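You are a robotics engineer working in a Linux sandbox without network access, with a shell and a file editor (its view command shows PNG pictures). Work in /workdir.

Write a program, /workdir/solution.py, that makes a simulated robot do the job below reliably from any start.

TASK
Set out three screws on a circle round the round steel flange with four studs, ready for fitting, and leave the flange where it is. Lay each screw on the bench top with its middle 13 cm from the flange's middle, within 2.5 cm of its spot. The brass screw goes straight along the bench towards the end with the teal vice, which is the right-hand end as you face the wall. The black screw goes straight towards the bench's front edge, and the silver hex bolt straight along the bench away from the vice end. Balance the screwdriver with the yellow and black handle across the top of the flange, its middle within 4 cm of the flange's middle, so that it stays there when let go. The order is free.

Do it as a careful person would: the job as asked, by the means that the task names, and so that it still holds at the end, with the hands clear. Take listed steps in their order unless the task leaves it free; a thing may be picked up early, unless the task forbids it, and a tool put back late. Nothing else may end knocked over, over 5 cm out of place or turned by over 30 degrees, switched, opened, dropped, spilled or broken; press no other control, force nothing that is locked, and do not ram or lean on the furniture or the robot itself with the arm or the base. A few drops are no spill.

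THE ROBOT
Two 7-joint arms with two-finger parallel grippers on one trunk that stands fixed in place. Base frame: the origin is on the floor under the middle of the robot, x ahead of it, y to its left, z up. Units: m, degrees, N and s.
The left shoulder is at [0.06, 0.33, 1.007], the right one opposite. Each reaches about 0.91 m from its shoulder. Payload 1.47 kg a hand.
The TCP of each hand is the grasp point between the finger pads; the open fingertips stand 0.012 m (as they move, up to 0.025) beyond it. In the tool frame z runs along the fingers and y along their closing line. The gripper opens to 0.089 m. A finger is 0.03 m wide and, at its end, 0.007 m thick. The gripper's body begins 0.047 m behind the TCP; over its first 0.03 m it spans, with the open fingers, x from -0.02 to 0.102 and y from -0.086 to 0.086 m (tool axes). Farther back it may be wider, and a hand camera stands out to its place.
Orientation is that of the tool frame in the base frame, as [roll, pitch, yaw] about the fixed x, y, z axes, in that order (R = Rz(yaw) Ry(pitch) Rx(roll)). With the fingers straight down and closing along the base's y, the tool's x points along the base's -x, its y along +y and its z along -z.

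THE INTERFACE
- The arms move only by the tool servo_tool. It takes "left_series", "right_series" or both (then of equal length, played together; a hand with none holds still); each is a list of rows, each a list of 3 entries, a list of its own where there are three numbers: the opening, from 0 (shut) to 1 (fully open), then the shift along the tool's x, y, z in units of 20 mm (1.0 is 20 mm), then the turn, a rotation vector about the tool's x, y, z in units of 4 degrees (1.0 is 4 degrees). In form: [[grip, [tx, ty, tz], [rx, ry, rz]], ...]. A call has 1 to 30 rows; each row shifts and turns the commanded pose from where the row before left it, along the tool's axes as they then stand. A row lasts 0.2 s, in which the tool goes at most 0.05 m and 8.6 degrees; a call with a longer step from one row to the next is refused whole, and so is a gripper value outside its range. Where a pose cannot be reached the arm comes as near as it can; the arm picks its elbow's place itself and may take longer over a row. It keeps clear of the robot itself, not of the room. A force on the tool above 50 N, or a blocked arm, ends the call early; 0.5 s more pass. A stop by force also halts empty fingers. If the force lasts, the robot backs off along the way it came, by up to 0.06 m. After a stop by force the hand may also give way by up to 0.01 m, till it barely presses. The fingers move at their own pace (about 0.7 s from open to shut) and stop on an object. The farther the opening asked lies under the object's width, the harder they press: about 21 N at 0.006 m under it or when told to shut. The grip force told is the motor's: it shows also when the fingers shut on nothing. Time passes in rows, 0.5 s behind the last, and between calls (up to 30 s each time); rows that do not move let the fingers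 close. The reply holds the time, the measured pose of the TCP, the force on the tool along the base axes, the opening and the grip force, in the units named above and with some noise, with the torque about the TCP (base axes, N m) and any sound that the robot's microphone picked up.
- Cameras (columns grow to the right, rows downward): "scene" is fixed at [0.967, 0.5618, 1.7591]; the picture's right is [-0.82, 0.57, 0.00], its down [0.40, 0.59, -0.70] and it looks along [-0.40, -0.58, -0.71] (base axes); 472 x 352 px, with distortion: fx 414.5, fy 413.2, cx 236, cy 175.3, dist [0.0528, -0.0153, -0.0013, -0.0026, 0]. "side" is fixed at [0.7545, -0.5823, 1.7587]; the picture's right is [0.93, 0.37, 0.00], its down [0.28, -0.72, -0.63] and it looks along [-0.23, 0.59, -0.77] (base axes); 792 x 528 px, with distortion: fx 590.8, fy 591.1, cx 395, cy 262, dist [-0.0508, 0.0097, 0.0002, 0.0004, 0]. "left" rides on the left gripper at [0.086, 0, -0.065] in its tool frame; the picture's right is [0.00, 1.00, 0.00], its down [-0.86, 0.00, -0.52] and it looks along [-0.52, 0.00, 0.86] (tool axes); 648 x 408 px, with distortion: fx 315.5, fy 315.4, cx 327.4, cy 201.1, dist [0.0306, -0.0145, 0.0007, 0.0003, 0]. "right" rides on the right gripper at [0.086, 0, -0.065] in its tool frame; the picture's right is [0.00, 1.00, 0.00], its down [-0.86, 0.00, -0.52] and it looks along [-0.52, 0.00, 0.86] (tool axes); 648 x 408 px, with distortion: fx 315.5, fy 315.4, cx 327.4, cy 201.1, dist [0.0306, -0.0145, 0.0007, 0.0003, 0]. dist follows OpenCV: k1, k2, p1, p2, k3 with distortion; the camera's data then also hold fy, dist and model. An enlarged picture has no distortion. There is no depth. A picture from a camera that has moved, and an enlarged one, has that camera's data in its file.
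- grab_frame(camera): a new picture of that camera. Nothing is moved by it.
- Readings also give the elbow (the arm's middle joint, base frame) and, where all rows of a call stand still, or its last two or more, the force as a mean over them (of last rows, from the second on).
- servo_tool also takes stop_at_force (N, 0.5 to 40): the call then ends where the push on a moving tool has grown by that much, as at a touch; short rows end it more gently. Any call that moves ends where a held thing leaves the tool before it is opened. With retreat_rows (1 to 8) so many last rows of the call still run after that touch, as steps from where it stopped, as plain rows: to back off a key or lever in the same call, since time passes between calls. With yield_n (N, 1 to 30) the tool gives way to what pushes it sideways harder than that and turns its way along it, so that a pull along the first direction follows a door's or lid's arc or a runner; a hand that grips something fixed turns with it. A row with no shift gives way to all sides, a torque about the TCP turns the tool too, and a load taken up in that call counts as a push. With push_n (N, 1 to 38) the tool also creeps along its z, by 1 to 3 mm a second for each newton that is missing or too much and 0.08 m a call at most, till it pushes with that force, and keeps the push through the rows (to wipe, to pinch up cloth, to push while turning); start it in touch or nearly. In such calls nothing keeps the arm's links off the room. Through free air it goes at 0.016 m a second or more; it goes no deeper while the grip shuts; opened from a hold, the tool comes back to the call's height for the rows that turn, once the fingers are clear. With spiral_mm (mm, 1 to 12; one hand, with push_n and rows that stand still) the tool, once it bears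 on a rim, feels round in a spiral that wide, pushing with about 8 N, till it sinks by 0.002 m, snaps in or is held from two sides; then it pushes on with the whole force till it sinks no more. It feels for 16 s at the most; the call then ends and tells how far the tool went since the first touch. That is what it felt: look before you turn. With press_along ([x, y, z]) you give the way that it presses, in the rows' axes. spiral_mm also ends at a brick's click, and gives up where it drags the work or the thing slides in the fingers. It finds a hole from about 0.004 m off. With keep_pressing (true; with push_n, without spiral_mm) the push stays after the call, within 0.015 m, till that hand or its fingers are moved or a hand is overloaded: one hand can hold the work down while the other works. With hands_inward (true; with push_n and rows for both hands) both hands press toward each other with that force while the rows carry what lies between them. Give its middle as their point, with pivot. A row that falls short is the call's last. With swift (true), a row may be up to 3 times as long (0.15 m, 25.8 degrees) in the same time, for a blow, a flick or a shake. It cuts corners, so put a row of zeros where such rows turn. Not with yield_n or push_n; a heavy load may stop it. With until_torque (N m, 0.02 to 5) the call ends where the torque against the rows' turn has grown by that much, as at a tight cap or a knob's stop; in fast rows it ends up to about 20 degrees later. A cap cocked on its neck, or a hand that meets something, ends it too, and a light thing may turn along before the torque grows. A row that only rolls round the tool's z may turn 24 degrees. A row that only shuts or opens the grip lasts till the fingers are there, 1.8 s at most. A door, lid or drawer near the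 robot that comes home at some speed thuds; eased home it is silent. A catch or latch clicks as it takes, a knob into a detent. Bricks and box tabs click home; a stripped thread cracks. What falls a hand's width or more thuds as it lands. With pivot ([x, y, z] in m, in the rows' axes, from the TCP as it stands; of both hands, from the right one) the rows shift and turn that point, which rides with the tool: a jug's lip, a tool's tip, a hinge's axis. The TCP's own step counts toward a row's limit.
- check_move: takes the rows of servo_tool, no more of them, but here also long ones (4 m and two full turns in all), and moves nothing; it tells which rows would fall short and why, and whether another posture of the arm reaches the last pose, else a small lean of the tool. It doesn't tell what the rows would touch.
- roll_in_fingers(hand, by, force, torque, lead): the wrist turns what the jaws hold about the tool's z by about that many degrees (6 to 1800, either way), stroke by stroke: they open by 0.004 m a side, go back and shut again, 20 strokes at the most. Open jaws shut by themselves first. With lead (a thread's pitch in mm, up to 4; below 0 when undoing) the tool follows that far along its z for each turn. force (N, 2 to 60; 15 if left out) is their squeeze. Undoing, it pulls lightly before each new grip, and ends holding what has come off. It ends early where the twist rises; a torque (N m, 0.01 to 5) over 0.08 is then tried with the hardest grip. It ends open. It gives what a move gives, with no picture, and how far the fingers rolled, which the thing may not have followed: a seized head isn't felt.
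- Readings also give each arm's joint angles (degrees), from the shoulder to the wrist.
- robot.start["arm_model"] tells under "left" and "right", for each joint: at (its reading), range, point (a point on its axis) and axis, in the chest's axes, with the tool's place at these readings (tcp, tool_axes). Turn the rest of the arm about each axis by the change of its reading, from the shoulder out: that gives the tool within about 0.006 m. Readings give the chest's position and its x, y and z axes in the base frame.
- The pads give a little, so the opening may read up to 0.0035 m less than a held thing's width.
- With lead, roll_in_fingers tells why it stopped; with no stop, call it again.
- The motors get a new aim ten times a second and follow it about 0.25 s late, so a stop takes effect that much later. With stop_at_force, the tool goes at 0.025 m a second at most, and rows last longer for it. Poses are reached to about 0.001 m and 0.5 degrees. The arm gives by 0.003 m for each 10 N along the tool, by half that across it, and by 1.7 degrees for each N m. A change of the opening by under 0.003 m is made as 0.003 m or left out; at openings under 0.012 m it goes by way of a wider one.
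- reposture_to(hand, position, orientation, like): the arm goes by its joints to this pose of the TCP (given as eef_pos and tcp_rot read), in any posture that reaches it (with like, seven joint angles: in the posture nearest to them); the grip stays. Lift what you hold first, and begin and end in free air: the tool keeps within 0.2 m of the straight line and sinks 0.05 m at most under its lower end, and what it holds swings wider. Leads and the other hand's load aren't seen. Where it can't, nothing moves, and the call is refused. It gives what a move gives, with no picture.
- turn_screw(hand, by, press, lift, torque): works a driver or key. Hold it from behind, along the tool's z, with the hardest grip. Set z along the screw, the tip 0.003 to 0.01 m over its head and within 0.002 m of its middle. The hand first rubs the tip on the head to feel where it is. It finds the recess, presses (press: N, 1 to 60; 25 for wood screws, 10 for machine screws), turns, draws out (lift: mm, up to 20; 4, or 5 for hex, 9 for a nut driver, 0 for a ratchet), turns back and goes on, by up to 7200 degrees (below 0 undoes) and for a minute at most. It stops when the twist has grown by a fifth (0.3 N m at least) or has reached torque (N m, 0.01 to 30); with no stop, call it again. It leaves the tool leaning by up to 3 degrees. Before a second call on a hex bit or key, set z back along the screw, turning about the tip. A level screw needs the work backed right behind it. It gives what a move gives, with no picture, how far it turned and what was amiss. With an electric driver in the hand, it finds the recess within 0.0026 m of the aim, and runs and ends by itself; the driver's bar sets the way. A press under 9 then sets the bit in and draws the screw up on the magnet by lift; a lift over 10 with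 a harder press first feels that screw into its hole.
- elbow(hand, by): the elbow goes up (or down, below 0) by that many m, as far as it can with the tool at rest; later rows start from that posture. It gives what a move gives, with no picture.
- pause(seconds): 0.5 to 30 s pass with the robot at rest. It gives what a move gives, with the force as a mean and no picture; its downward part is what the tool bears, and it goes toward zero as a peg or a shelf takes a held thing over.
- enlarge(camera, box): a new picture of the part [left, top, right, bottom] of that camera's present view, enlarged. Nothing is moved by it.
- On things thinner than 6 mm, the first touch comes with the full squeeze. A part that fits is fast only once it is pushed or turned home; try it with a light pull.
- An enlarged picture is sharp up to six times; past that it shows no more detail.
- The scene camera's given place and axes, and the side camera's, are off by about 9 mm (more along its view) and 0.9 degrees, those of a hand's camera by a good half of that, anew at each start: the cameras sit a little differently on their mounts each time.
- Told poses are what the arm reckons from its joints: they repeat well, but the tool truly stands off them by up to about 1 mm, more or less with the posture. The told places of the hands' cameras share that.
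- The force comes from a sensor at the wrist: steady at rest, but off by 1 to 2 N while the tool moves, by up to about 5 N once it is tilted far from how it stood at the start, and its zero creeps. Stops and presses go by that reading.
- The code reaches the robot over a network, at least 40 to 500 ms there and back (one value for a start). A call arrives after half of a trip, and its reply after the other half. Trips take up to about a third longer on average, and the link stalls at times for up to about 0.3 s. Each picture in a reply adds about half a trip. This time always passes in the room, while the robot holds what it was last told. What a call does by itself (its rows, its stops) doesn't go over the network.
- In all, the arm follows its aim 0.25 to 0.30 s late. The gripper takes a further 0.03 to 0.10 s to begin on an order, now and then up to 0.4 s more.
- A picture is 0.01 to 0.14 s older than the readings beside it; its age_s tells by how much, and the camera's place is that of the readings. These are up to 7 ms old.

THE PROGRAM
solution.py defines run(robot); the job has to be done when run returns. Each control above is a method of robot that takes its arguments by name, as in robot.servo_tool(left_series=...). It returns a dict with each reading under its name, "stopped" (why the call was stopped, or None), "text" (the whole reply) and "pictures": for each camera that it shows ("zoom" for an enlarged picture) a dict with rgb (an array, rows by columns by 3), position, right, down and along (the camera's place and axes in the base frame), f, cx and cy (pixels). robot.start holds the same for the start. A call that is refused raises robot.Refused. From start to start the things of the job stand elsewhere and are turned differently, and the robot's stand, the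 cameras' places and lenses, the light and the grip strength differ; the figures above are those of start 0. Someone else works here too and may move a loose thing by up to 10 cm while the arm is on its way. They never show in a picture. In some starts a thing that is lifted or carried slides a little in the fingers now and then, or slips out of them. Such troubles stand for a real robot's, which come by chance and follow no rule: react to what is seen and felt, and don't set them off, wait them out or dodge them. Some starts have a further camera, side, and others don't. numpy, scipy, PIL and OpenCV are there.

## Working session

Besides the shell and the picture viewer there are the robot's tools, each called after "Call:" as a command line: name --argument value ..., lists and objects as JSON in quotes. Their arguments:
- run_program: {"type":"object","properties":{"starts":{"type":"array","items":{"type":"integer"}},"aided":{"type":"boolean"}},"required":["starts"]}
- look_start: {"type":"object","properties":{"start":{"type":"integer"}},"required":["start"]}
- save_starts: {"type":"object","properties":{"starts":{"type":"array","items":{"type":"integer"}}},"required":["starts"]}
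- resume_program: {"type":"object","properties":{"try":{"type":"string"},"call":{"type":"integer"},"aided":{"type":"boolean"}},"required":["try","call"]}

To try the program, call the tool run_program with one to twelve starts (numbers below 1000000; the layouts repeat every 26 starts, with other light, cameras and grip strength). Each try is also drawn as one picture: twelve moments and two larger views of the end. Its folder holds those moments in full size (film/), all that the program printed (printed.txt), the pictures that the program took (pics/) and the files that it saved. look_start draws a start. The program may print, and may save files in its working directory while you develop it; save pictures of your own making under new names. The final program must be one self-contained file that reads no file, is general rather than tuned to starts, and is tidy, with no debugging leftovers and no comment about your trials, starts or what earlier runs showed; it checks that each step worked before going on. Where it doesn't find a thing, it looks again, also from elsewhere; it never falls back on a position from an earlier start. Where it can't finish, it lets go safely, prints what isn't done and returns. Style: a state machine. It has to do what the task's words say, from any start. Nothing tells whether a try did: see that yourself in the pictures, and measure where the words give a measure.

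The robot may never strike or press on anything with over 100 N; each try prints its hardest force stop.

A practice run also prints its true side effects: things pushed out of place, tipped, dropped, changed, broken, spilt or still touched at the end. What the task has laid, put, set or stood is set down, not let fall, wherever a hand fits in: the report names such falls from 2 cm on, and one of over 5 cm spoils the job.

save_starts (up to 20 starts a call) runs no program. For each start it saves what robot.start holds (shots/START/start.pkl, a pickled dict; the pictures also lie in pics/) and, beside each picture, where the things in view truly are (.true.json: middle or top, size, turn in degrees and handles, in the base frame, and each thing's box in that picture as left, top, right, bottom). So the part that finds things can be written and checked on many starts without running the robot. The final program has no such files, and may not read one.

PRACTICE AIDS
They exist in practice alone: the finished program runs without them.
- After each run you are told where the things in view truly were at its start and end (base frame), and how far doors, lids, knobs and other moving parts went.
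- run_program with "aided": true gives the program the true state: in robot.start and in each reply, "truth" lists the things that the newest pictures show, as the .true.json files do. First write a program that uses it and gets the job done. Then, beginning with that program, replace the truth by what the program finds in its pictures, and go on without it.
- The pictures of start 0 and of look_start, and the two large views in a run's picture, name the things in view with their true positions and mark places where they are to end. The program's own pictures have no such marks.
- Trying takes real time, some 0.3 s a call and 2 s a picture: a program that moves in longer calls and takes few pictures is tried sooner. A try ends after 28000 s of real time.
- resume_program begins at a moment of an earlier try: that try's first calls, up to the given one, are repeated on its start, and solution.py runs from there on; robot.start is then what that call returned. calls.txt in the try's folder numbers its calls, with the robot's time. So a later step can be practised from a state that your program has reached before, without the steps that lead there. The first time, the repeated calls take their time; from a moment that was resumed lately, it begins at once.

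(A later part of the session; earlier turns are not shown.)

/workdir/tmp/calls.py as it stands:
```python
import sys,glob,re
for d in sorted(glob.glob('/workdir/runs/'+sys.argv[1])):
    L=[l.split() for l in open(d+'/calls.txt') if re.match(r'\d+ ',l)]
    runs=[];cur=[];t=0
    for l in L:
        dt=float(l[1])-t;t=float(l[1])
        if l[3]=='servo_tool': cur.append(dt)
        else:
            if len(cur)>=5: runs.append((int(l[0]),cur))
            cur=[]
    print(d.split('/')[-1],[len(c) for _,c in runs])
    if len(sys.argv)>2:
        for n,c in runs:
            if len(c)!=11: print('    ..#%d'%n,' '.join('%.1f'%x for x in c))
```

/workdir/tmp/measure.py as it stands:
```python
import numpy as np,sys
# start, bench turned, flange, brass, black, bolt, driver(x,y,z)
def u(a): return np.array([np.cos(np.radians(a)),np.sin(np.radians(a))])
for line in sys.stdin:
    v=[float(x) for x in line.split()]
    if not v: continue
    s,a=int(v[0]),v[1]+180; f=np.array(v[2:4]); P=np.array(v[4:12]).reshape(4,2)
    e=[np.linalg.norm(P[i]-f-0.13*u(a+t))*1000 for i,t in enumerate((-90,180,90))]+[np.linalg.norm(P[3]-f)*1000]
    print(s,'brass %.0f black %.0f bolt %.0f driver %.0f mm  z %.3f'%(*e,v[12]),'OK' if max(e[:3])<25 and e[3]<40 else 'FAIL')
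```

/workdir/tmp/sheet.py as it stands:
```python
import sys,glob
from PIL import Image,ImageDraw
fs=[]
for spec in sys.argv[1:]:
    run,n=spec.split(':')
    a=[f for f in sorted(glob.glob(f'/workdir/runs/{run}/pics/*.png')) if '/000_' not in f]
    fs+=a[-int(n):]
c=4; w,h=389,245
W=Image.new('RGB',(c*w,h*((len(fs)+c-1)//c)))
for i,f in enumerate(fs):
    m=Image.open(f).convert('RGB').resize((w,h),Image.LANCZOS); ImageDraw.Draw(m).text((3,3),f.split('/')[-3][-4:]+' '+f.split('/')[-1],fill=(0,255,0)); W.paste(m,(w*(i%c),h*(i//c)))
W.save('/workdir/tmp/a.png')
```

View /workdir/tmp/b.png

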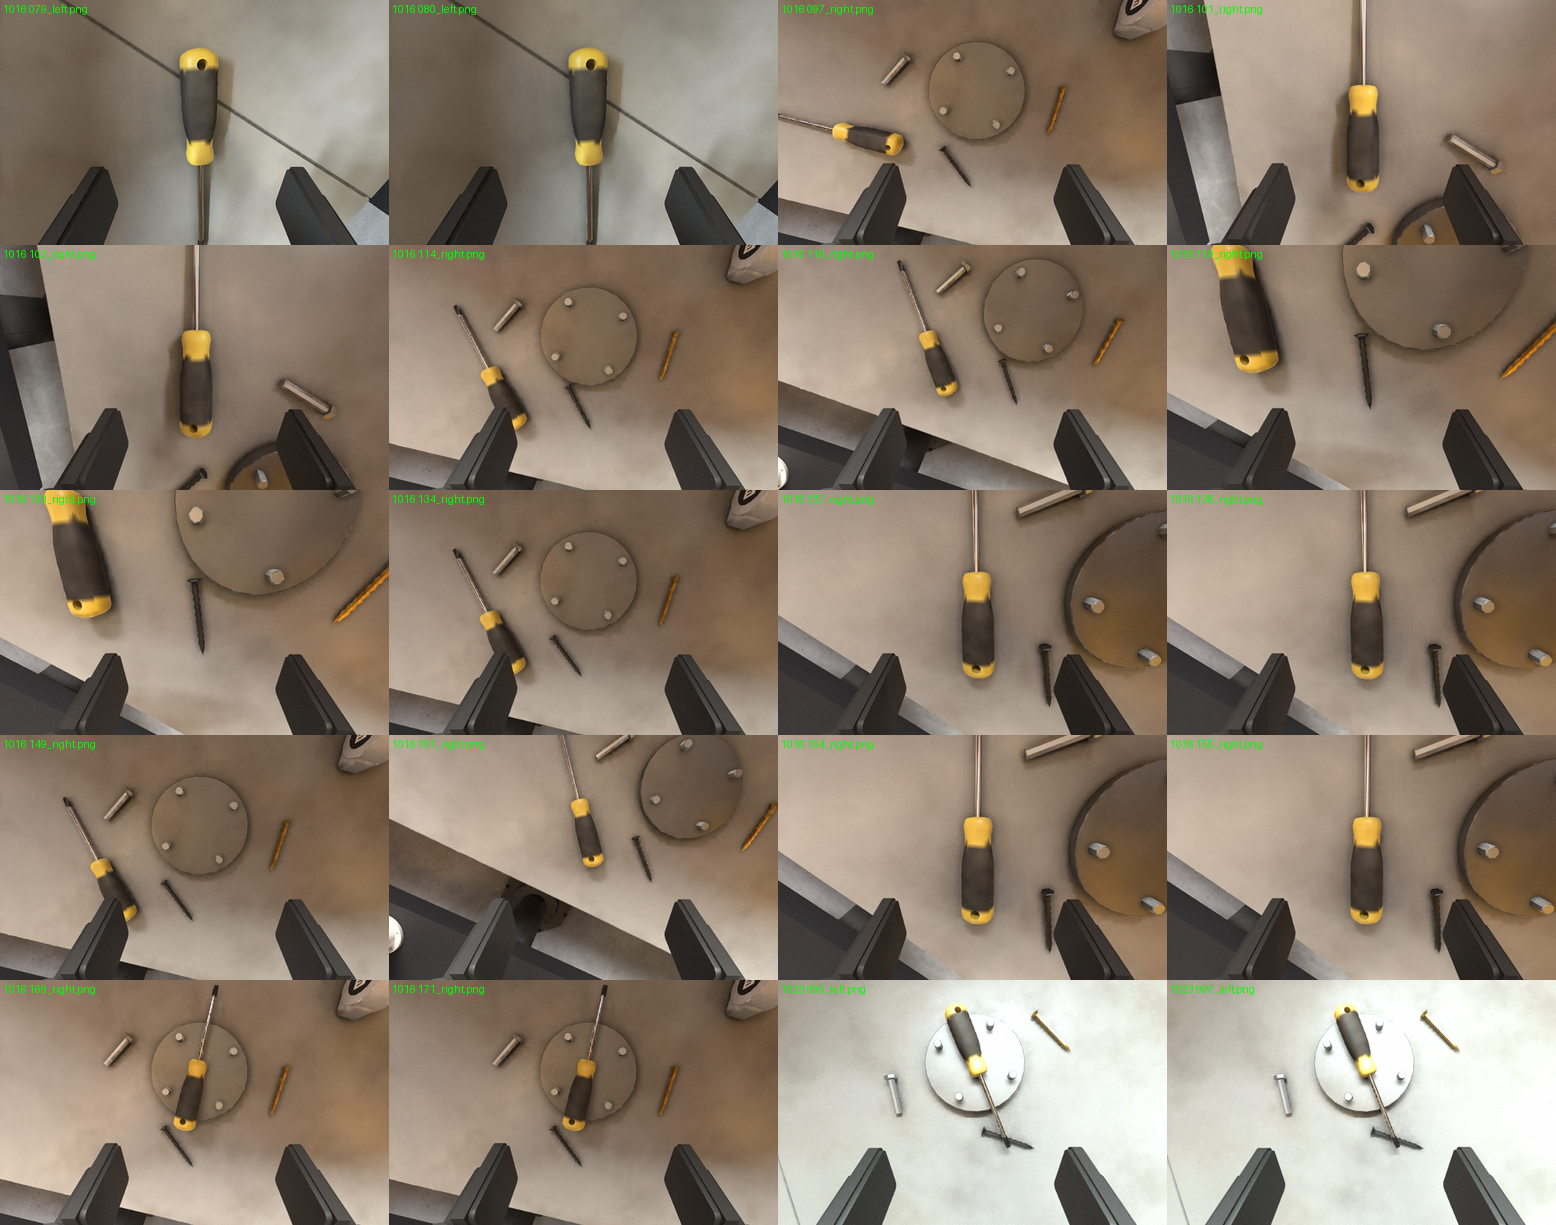

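View /workdir/tmp/a.png

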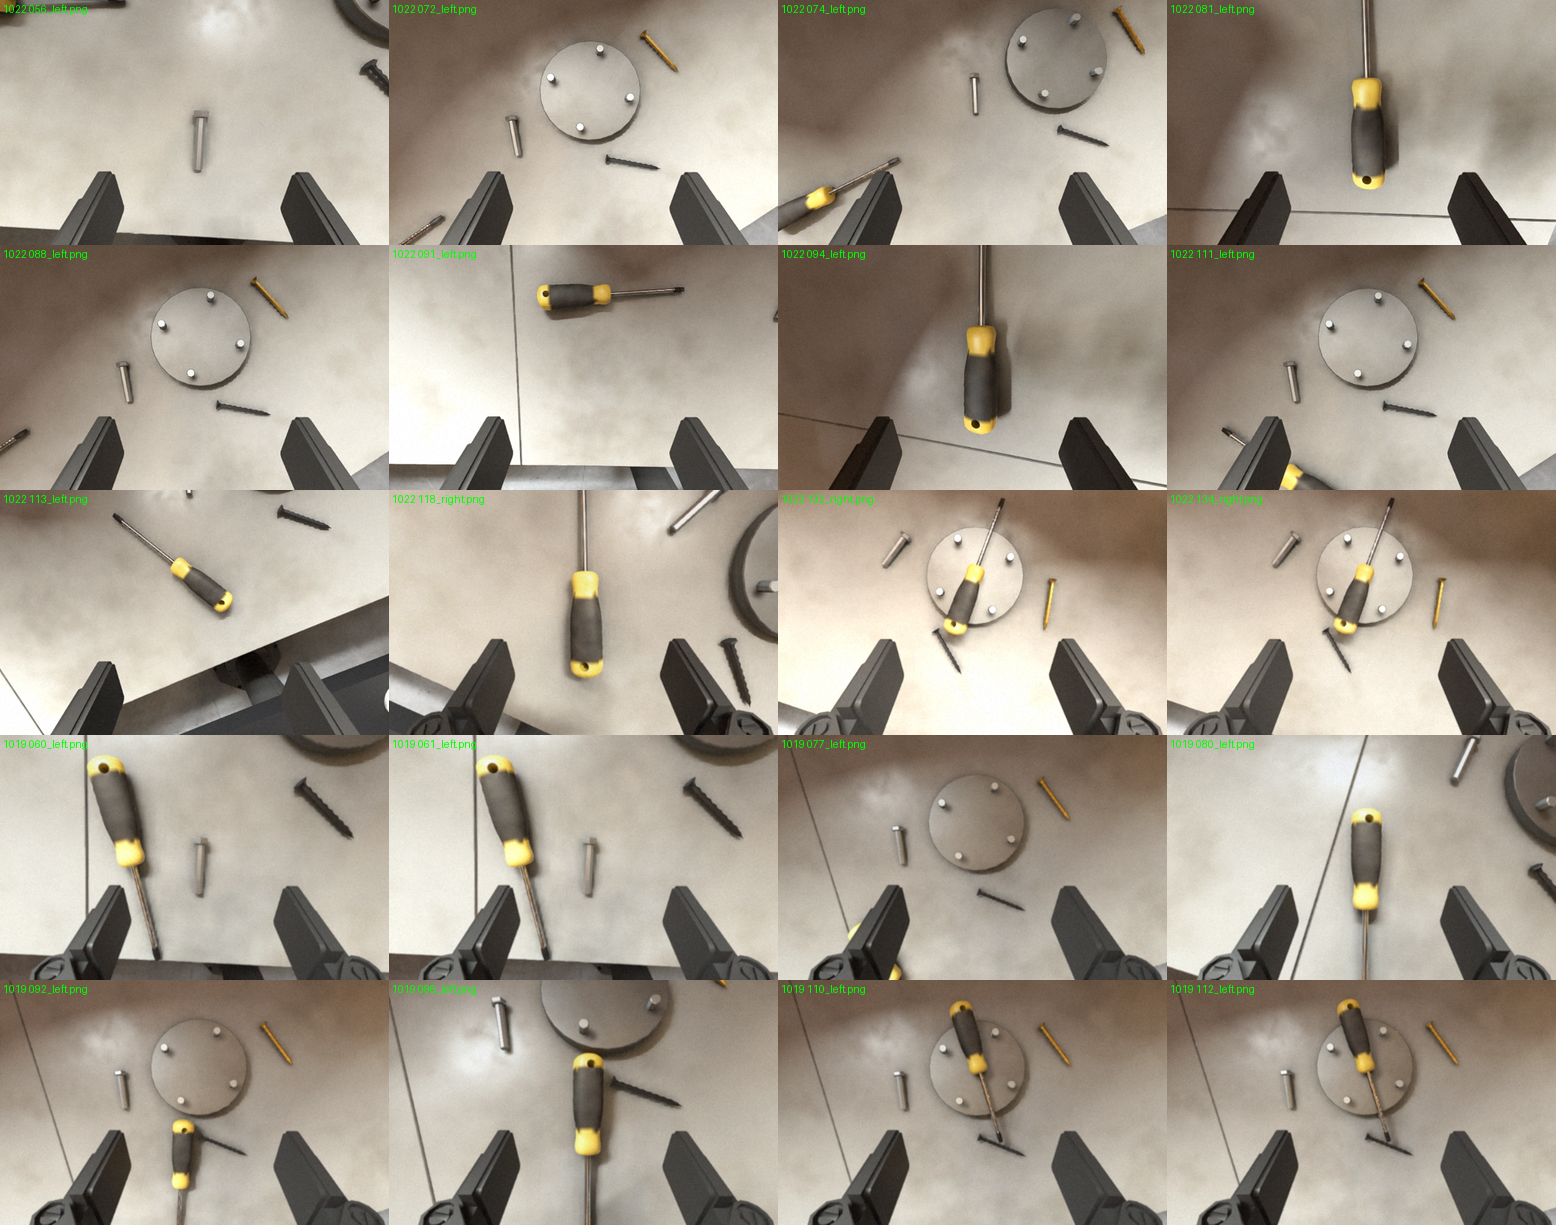

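Call:
run_program --starts '[1024,1025,20417,33358,47102,58891,64230,79945,123457,350021,600013,876543]' --aided false

```text
start 1024: the program ran to its end; ended at 250 s after 110 calls; force stops 0; side effects: none; picture: runs/017_start1024/film.png
truly, at the start (base frame, m): eighty millimetre brass screw middle [0.517, -0.368, 0.947], turned 180.0 degrees; window workbench top [0.75, 0.2, 0.94], turned 180.0 degrees; eighty millimetre black screw middle [0.502, -0.232, 0.947], turned 180.0 degrees; sixty millimetre hex bolt middle [0.514, 0.215, 0.948], turned 180.0 degrees; flat screwdriver middle [0.754, 0.274, 0.955], turned 155.0 degrees; blank flange middle [0.677, -0.181, 0.955], turned 180.0 degrees
truly, at the end (base frame, m): eighty millimetre brass screw middle [0.676, -0.311, 0.947], turned 180.0 degrees; window workbench top [0.75, 0.2, 0.94], turned 180.0 degrees; eighty millimetre black screw middle [0.549, -0.184, 0.946], turned -130.0 degrees; sixty millimetre hex bolt middle [0.678, -0.053, 0.948], turned 149.0 degrees; flat screwdriver middle [0.664, -0.18, 0.963], turned 179.0 degrees; blank flange middle [0.677, -0.181, 0.955], turned 180.0 degrees

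start 1025: the program ran to its end; ended at 186 s after 94 calls; force stops 0; side effects: none; picture: runs/017_start1025/film.png
truly, at the start (base frame, m): eighty millimetre brass screw middle [0.579, -0.423, 0.947], turned 180.0 degrees; window workbench top [0.8, 0.2, 0.94], turned 180.0 degrees; eighty millimetre black screw middle [0.563, -0.282, 0.947], turned 180.0 degrees; sixty millimetre hex bolt middle [0.584, 0.064, 0.948], turned 180.0 degrees; flat screwdriver middle [0.54, 0.272, 0.955], turned -85.0 degrees; blank flange middle [0.825, -0.197, 0.955], turned 180.0 degrees; vice handle middle [0.471, -0.97, 0.988], turned to 1920.0 degrees (shut 0.0, open 4800.0); vice jaw middle [0.547, -0.97, 1.024], slid to 0.032 (shut 0.0, open 0.08)
truly, at the end (base frame, m): eighty millimetre brass screw middle [0.823, -0.325, 0.947], turned 179.0 degrees; window workbench top [0.8, 0.2, 0.94], turned 180.0 degrees; eighty millimetre black screw middle [0.692, -0.191, 0.946], turned -131.0 degrees; sixty millimetre hex bolt middle [0.827, -0.063, 0.948], turned -161.0 degrees; flat screwdriver middle [0.84, -0.195, 0.971], turned -1.0 degrees; blank flange middle [0.825, -0.197, 0.955], turned 180.0 degrees
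truly, parts that move: vice handle turns from 0 (shut) to 4800 (open) degrees: 1920 at the start, 1920 to 1920 on the way, 1920 at the end; vice jaw slides from 0 (shut) to 80 (open) mm: 32 at the start, 32 to 32 on the way, 32 at the end

start 20417: the program ran to its end; ended at 156 s after 85 calls; force stops 0; side effects: none; picture: runs/017_start20417/film.png
truly, at the start (base frame, m): eighty millimetre brass screw middle [0.547, 0.183, 0.947], turned -135.0 degrees; window workbench top [0.318, 0.742, 0.94], turned -135.0 degrees; eighty millimetre black screw middle [0.41, 0.32, 0.947], turned -135.0 degrees; sixty millimetre hex bolt middle [0.106, 0.587, 0.948], turned -135.0 degrees; flat screwdriver middle [0.248, 0.855, 0.955], turned 115.0 degrees; blank flange middle [0.317, 0.53, 0.955], turned -135.0 degrees
truly, at the end (base frame, m): eighty millimetre brass screw middle [0.411, 0.436, 0.946], turned -164.0 degrees; window workbench top [0.318, 0.742, 0.94], turned -135.0 degrees; eighty millimetre black screw middle [0.221, 0.437, 0.946], turned 175.0 degrees; sixty millimetre hex bolt middle [0.225, 0.617, 0.948], turned -115.0 degrees; flat screwdriver middle [0.332, 0.544, 0.971], turned 45.0 degrees; blank flange middle [0.317, 0.53, 0.955], turned -135.0 degrees
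truly, parts that move: vice handle turns from 0 (shut) to 4800 (open) degrees: 1920 at the start, 1920 to 1920 on the way, 1920 at the end

start 33358: the program ran to its end; ended at 179 s after 79 calls; force stops 0; side effects: none; picture: runs/017_start33358/film.png
truly, at the start (base frame, m): eighty millimetre brass screw middle [0.563, -0.318, 0.947], turned 180.0 degrees; window workbench top [0.8, 0.2, 0.94], turned 180.0 degrees; eighty millimetre black screw middle [0.544, -0.228, 0.947], turned 180.0 degrees; sixty millimetre hex bolt middle [0.538, 0.065, 0.948], turned 180.0 degrees; flat screwdriver middle [0.512, 0.286, 0.955], turned 91.0 degrees; blank flange middle [0.858, 0.046, 0.955], turned 180.0 degrees
truly, at the end (base frame, m): eighty millimetre brass screw middle [0.859, -0.079, 0.946], turned -160.0 degrees; window workbench top [0.8, 0.2, 0.94], turned 180.0 degrees; eighty millimetre black screw middle [0.726, 0.048, 0.946], turned -131.0 degrees; sixty millimetre hex bolt middle [0.858, 0.179, 0.948], turned 170.0 degrees; flat screwdriver middle [0.873, 0.049, 0.971], turned 1.0 degrees; blank flange middle [0.858, 0.046, 0.955], turned 180.0 degrees

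start 47102: the program ran to its end; ended at 199 s after 94 calls; force stops 0; side effects: none; picture: runs/017_start47102/film.png
truly, at the start (base frame, m): eighty millimetre brass screw middle [0.651, -0.4, 0.947], turned 180.0 degrees; window workbench top [0.85, 0.25, 0.94], turned 180.0 degrees; eighty millimetre black screw middle [0.651, -0.306, 0.947], turned 180.0 degrees; sixty millimetre hex bolt middle [0.63, -0.011, 0.948], turned 180.0 degrees; flat screwdriver middle [0.632, 0.403, 0.955], turned 128.0 degrees; blank flange middle [0.791, -0.206, 0.955], turned 180.0 degrees
truly, at the end (base frame, m): eighty millimetre brass screw middle [0.793, -0.336, 0.947], turned -180.0 degrees; window workbench top [0.85, 0.25, 0.94], turned 180.0 degrees; eighty millimetre black screw middle [0.665, -0.206, 0.946], turned -130.0 degrees; sixty millimetre hex bolt middle [0.791, -0.077, 0.948], turned -160.0 degrees; flat screwdriver middle [0.809, -0.205, 0.971], turned 0.0 degrees; blank flange middle [0.791, -0.206, 0.955], turned 180.0 degrees

start 58891: the program ran to its end; ended at 167 s after 81 calls; force stops 0; side effects: none; picture: runs/017_start58891/film.png
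truly, at the start (base frame, m): eighty millimetre brass screw middle [0.583, -0.319, 0.947], turned 180.0 degrees; window workbench top [0.8, 0.25, 0.94], turned -180.0 degrees; eighty millimetre black screw middle [0.611, -0.214, 0.947], turned 180.0 degrees; sixty millimetre hex bolt middle [0.583, 0.24, 0.948], turned -180.0 degrees; flat screwdriver middle [0.634, 0.479, 0.955], turned 14.0 degrees; blank flange middle [0.813, -0.015, 0.955], turned -180.0 degrees
truly, at the end (base frame, m): eighty millimetre brass screw middle [0.811, -0.139, 0.946], turned -171.0 degrees; window workbench top [0.8, 0.25, 0.94], turned -180.0 degrees; eighty millimetre black screw middle [0.681, -0.01, 0.946], turned -131.0 degrees; sixty millimetre hex bolt middle [0.814, 0.12, 0.948], turned 161.0 degrees; flat screwdriver middle [0.824, -0.013, 0.971], turned 1.0 degrees; blank flange middle [0.813, -0.015, 0.955], turned -180.0 degrees

start 64230: the program ran to its end; ended at 234 s after 115 calls; force stops 0; side effects: none; picture: runs/017_start64230/film.png
truly, at the start (base frame, m): eighty millimetre brass screw middle [0.517, -0.368, 0.947], turned 180.0 degrees; window workbench top [0.75, 0.2, 0.94], turned 180.0 degrees; eighty millimetre black screw middle [0.502, -0.232, 0.947], turned 180.0 degrees; sixty millimetre hex bolt middle [0.514, 0.215, 0.948], turned 180.0 degrees; flat screwdriver middle [0.754, 0.274, 0.955], turned 155.0 degrees; blank flange middle [0.677, -0.181, 0.955], turned 180.0 degrees
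truly, at the end (base frame, m): eighty millimetre brass screw middle [0.678, -0.315, 0.946], turned -179.0 degrees; window workbench top [0.75, 0.2, 0.94], turned 180.0 degrees; eighty millimetre black screw middle [0.549, -0.184, 0.946], turned -130.0 degrees; sixty millimetre hex bolt middle [0.678, -0.054, 0.948], turned 150.0 degrees; flat screwdriver middle [0.66, -0.181, 0.971], turned 178.0 degrees; blank flange middle [0.677, -0.181, 0.955], turned 180.0 degrees

start 79945: the program ran to its end; ended at 157 s after 77 calls; force stops 0; side effects: none; picture: runs/017_start79945/film.png
truly, at the start (base frame, m): eighty millimetre brass screw middle [0.54, -0.265, 0.947], turned 180.0 degrees; window workbench top [0.75, 0.3, 0.94], turned 180.0 degrees; eighty millimetre black screw middle [0.526, -0.181, 0.947], turned 180.0 degrees; sixty millimetre hex bolt middle [0.535, 0.162, 0.948], turned 180.0 degrees; flat screwdriver middle [0.588, 0.253, 0.955], turned 166.0 degrees; blank flange middle [0.731, -0.061, 0.955], turned 180.0 degrees
truly, at the end (base frame, m): eighty millimetre brass screw middle [0.734, -0.194, 0.946], turned -170.0 degrees; window workbench top [0.75, 0.3, 0.94], turned 180.0 degrees; eighty millimetre black screw middle [0.604, -0.064, 0.946], turned -129.0 degrees; sixty millimetre hex bolt middle [0.732, 0.071, 0.948], turned 160.0 degrees; flat screwdriver middle [0.718, -0.061, 0.971], turned -179.0 degrees; blank flange middle [0.731, -0.061, 0.955], turned 180.0 degrees; vice jaw middle [0.497, -0.87, 1.024], slid to 0.032 (shut 0.0, open 0.08); vice handle middle [0.421, -0.87, 0.988], turned to 1920.0 degrees (shut 0.0, open 4800.0)
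truly, parts that move: vice jaw slides from 0 (shut) to 80 (open) mm: 32 at the start, 32 to 32 on the way, 32 at the end; vice handle turns from 0 (shut) to 4800 (open) degrees: 1920 at the start, 1920 to 1920 on the way, 1920 at the end

start 123457: the program ran to its end; ended at 158 s after 81 calls; force stops 0; side effects: none; picture: runs/017_start123457/film.png
truly, at the start (base frame, m): eighty millimetre brass screw middle [0.59, -0.456, 0.947], turned 180.0 degrees; window workbench top [0.8, 0.2, 0.94], turned 180.0 degrees; eighty millimetre black screw middle [0.578, -0.229, 0.947], turned 180.0 degrees; sixty millimetre hex bolt middle [0.574, 0.053, 0.948], turned 180.0 degrees; flat screwdriver middle [0.544, 0.193, 0.955], turned 147.0 degrees; blank flange middle [0.814, 0.023, 0.955], turned 180.0 degrees
truly, at the end (base frame, m): eighty millimetre brass screw middle [0.814, -0.104, 0.947], turned -160.0 degrees; window workbench top [0.8, 0.2, 0.94], turned 180.0 degrees; eighty millimetre black screw middle [0.689, 0.02, 0.946], turned -131.0 degrees; sixty millimetre hex bolt middle [0.813, 0.155, 0.948], turned 171.0 degrees; flat screwdriver middle [0.8, 0.022, 0.971], turned -178.0 degrees; blank flange middle [0.814, 0.023, 0.955], turned 180.0 degrees

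start 350021: the program ran to its end; ended at 165 s after 84 calls; force stops 0; side effects: none; picture: runs/017_start350021/film.png
truly, at the start (base frame, m): eighty millimetre brass screw middle [0.59, -0.456, 0.947], turned 180.0 degrees; window workbench top [0.8, 0.2, 0.94], turned 180.0 degrees; eighty millimetre black screw middle [0.578, -0.229, 0.947], turned 180.0 degrees; sixty millimetre hex bolt middle [0.574, 0.053, 0.948], turned 180.0 degrees; flat screwdriver middle [0.544, 0.193, 0.955], turned 147.0 degrees; blank flange middle [0.814, 0.023, 0.955], turned 180.0 degrees; vice handle middle [0.471, -0.97, 0.988], turned to 1920.0 degrees (shut 0.0, open 4800.0); vice jaw middle [0.547, -0.97, 1.024], slid to 0.032 (shut 0.0, open 0.08)
truly, at the end (base frame, m): eighty millimetre brass screw middle [0.811, -0.111, 0.946], turned -160.0 degrees; window workbench top [0.8, 0.2, 0.94], turned 180.0 degrees; eighty millimetre black screw middle [0.684, 0.019, 0.946], turned -129.0 degrees; sixty millimetre hex bolt middle [0.819, 0.15, 0.948], turned 170.0 degrees; flat screwdriver middle [0.798, 0.022, 0.971], turned -180.0 degrees; blank flange middle [0.814, 0.023, 0.955], turned 180.0 degrees
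truly, parts that move: vice handle turns from 0 (shut) to 4800 (open) degrees: 1920 at the start, 1920 to 1920 on the way, 1920 at the end; vice jaw slides from 0 (shut) to 80 (open) mm: 32 at the start, 32 to 32 on the way, 32 at the end

start 600013: the program ran to its end; ended at 196 s after 106 calls; force stops 0; side effects: none; picture: runs/017_start600013/film.png
truly, at the start (base frame, m): eighty millimetre brass screw middle [0.579, -0.423, 0.947], turned 180.0 degrees; window workbench top [0.8, 0.2, 0.94], turned 180.0 degrees; eighty millimetre black screw middle [0.563, -0.282, 0.947], turned 180.0 degrees; sixty millimetre hex bolt middle [0.584, 0.064, 0.948], turned 180.0 degrees; flat screwdriver middle [0.54, 0.272, 0.955], turned -85.0 degrees; blank flange middle [0.825, -0.197, 0.955], turned 180.0 degrees; vice handle middle [0.471, -0.97, 0.988], turned to 1920.0 degrees (shut 0.0, open 4800.0); vice jaw middle [0.547, -0.97, 1.024], slid to 0.032 (shut 0.0, open 0.08)
truly, at the end (base frame, m): eighty millimetre brass screw middle [0.824, -0.324, 0.946], turned 179.0 degrees; window workbench top [0.8, 0.2, 0.94], turned 180.0 degrees; eighty millimetre black screw middle [0.693, -0.192, 0.946], turned -131.0 degrees; sixty millimetre hex bolt middle [0.829, -0.064, 0.948], turned -160.0 degrees; flat screwdriver middle [0.841, -0.196, 0.971], turned -2.0 degrees; blank flange middle [0.825, -0.197, 0.955], turned 180.0 degrees
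truly, parts that move: vice handle turns from 0 (shut) to 4800 (open) degrees: 1920 at the start, 1920 to 1920 on the way, 1920 at the end; vice jaw slides from 0 (shut) to 80 (open) mm: 32 at the start, 32 to 32 on the way, 32 at the end

start 876543: the program ran to its end; ended at 154 s after 79 calls; force stops 0; side effects: none; picture: runs/017_start876543/film.png
truly, at the start (base frame, m): eighty millimetre brass screw middle [0.576, -0.337, 0.947], turned 180.0 degrees; window workbench top [0.8, 0.2, 0.94], turned 180.0 degrees; eighty millimetre black screw middle [0.557, -0.261, 0.947], turned 180.0 degrees; sixty millimetre hex bolt middle [0.584, 0.228, 0.948], turned 180.0 degrees; flat screwdriver middle [0.579, 0.295, 0.955], turned -165.0 degrees; blank flange middle [0.778, 0.101, 0.955], turned 180.0 degrees
truly, at the end (base frame, m): eighty millimetre brass screw middle [0.775, -0.028, 0.946], turned -160.0 degrees; window workbench top [0.8, 0.2, 0.94], turned 180.0 degrees; eighty millimetre black screw middle [0.645, 0.105, 0.946], turned -130.0 degrees; sixty millimetre hex bolt middle [0.779, 0.233, 0.948], turned 170.0 degrees; flat screwdriver middle [0.763, 0.099, 0.971], turned 180.0 degrees; blank flange middle [0.778, 0.101, 0.955], turned 180.0 degrees
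```

```bash
cd /workdir; python tmp/measure.py <<'E'
1024 180 .677 -.181 .676 -.311 .549 -.184 .678 -.053 .664 -.180 .963
1025 180 .825 -.197 .823 -.325 .692 -.191 .827 -.063 .840 -.195 .971
20417 -135 .317 .530 .411 .436 .221 .437 .225 .617 .332 .544 .971
33358 180 .858 .046 .859 -.079 .726 .048 .858 .179 .873 .049 .971
47102 180 .791 -.206 .793 -.336 .665 -.206 .791 -.077 .809 -.205 .971
58891 180 .813 -.015 .811 -.139 .681 -.010 .814 .120 .824 -.013 .971
64230 180 .677 -.181 .678 -.315 .549 -.184 .678 -.054 .660 -.181 .971
79945 180 .731 -.061 .734 -.194 .604 -.064 .732 .071 .718 -.061 .971
123457 180 .814 .023 .814 -.104 .689 .020 .813 .155 .800 .022 .971
350021 180 .814 .023 .811 -.111 .684 .019 .819 .150 .798 .022 .971
600013 180 .825 -.197 .824 -.324 .693 -.192 .829 -.064 .841 -.196 .971
876543 180 .778 .101 .775 -.028 .645 .105 .779 .233 .763 .099 .971
E
python tmp/calls.py '017_*' v; cat runs/017_start*/printed.txt | wc -c
python tmp/sheet.py 017_start1024:10 017_start64230:10; cp tmp/a.png tmp/b.png; python tmp/sheet.py 015_start1004:10 016_start1012:7 017_start600013:7; md5sum solution.py runs/017_start876543/solution.py runs/015_start1000/solution.py
```

```text
1024 brass 1 black 4 bolt 2 driver 13 mm  z 0.963 OK
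1025 brass 3 black 7 bolt 4 driver 15 mm  z 0.971 OK
20417 brass 3 black 4 bolt 5 driver 21 mm  z 0.971 OK
33358 brass 5 black 3 bolt 3 driver 15 mm  z 0.971 OK
47102 brass 2 black 4 bolt 1 driver 18 mm  z 0.971 OK
58891 brass 6 black 5 bolt 5 driver 11 mm  z 0.971 OK
64230 brass 4 black 4 bolt 3 driver 17 mm  z 0.971 OK
79945 brass 4 black 4 bolt 2 driver 13 mm  z 0.971 OK
123457 brass 3 black 6 bolt 2 driver 14 mm  z 0.971 OK
350021 brass 5 black 4 bolt 6 driver 16 mm  z 0.971 OK
600013 brass 3 black 5 bolt 5 driver 16 mm  z 0.971 OK
876543 brass 3 black 5 bolt 2 driver 15 mm  z 0.971 OK
017_start1024 [11, 11, 12, 10, 8, 11]
    ..#62 3.1 1.3 5.5 1.2 1.7 1.3 3.8 3.0 1.6 1.5 4.5 3.7
    ..#80 2.3 1.4 6.2 1.1 1.7 1.4 3.9 1.5 4.8 3.8
    ..#92 2.8 1.3 5.8 1.1 1.7 1.8 1.6 3.5
017_start1025 [11, 11, 11, 12, 11]
    ..#74 2.4 1.1 5.7 0.9 1.5 1.1 4.4 2.9 1.3 1.3 3.9 3.9
017_start123457 [11, 11, 11, 11]
017_start20417 [11, 11, 11, 11]
017_start33358 [11, 11, 11, 11]
017_start350021 [11, 11, 11, 11]
017_start47102 [11, 11, 11, 12, 11]
    ..#74 3.4 1.2 5.6 1.2 1.7 1.2 3.9 2.8 1.6 1.5 4.3 3.3
017_start58891 [11, 11, 11, 11]
017_start600013 [11, 11, 11, 12, 5, 11]
    ..#75 2.2 1.0 5.7 0.8 1.4 1.0 4.0 2.9 1.2 1.2 4.0 3.2
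    ..#86 2.8 1.0 3.5 1.2 2.4
017_start64230 [11, 11, 12, 9, 10, 11]
    ..#62 2.3 1.0 5.4 0.8 1.5 1.1 3.2 2.9 1.2 1.3 4.3 3.5
    ..#76 2.6 1.9 6.0 0.9 1.4 1.5 1.2 4.5 2.8
    ..#95 3.0 1.0 5.9 0.8 1.5 1.7 3.4 1.2 4.3 3.5
017_start79945 [11, 11, 11, 11]
017_start876543 [11, 11, 11, 11]
0
6e5fcae64fa08ff7de0dbead72b19c3d  solution.py
6e5fcae64fa08ff7de0dbead72b19c3d  runs/017_start876543/solution.py
6e5fcae64fa08ff7de0dbead72b19c3d  runs/015_start1000/solution.py
```

View /workdir/tmp/b.png

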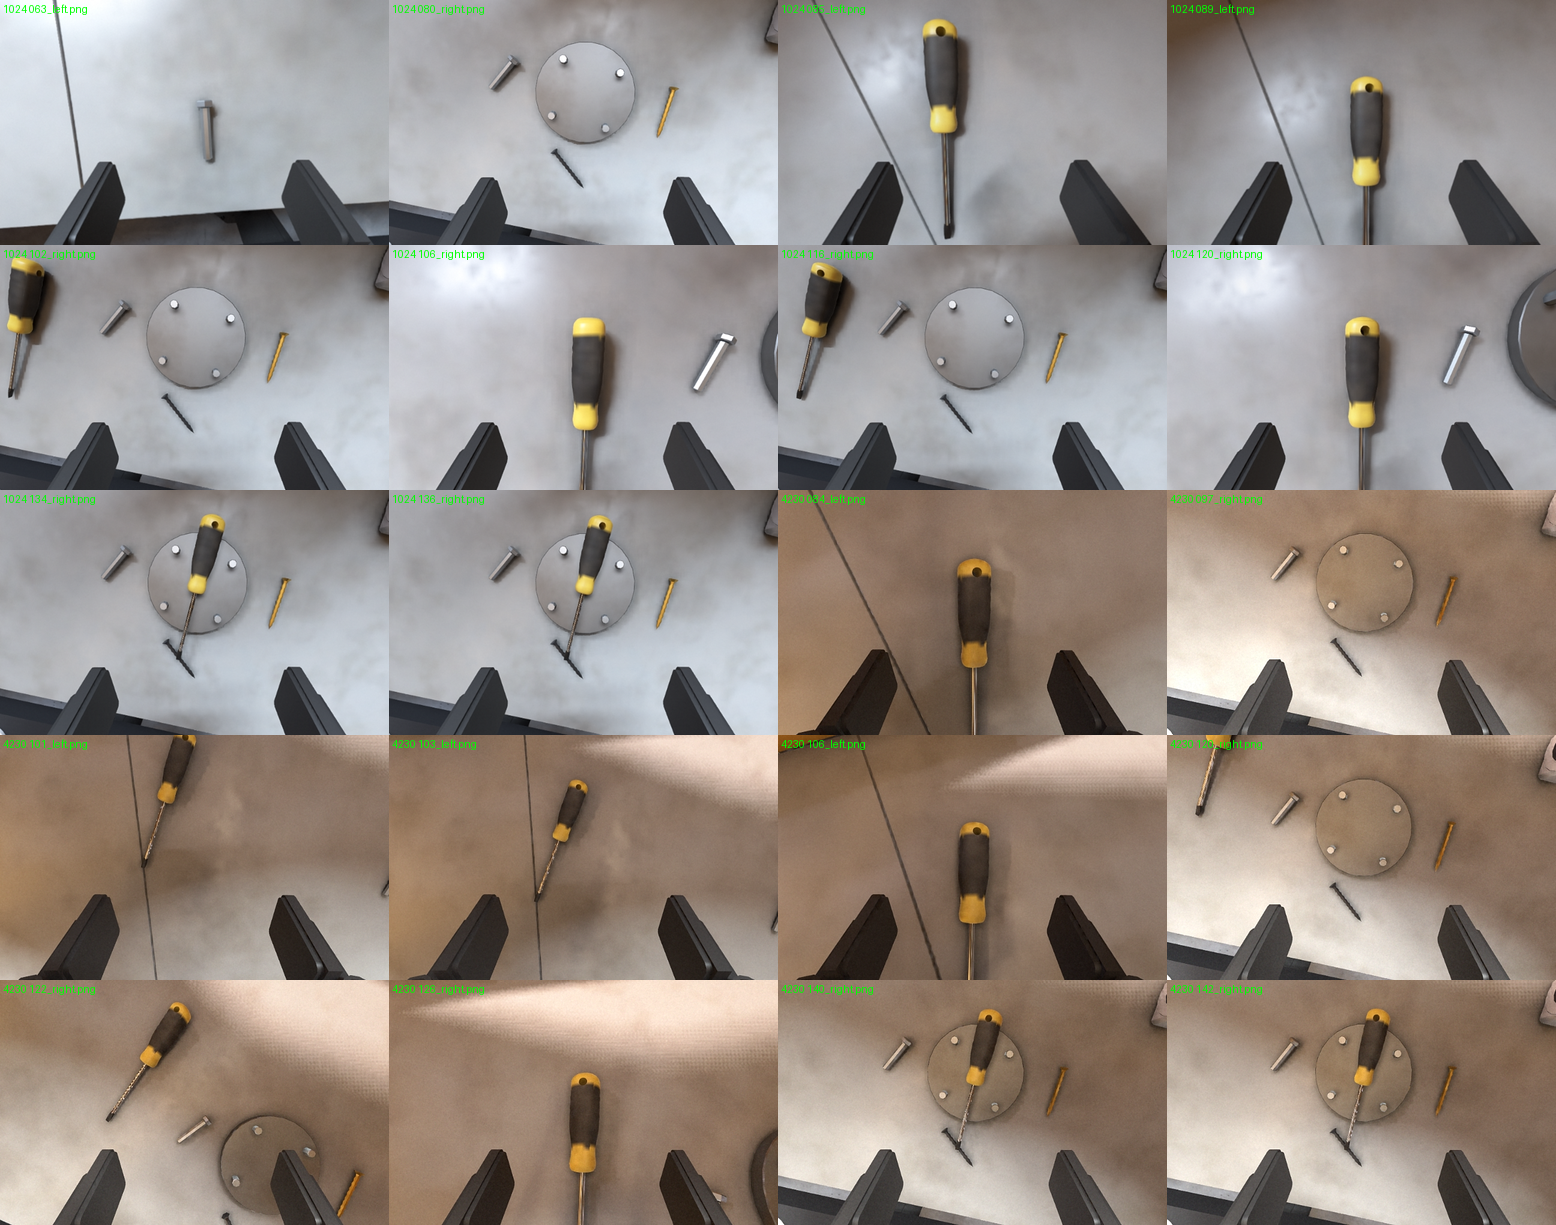

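View /workdir/tmp/a.png

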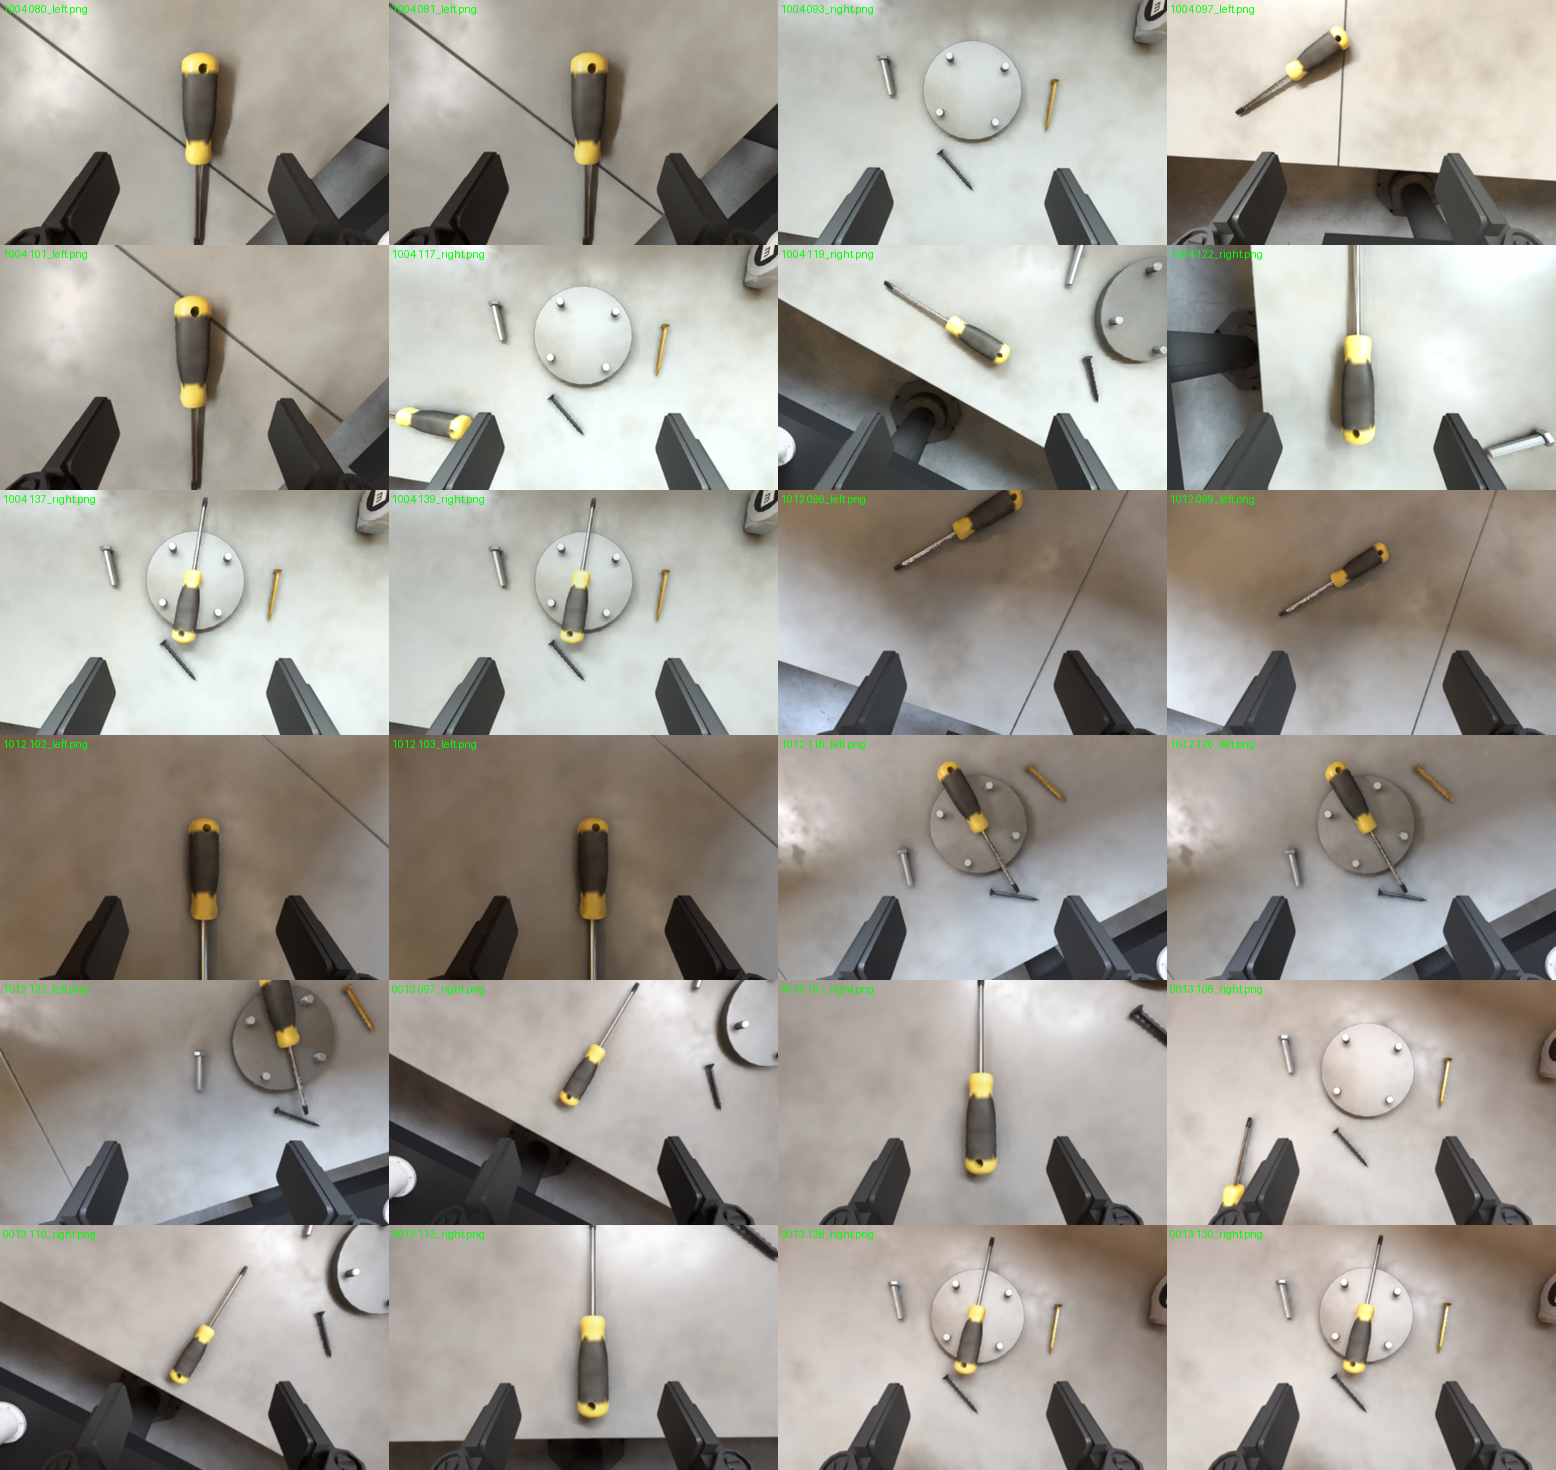

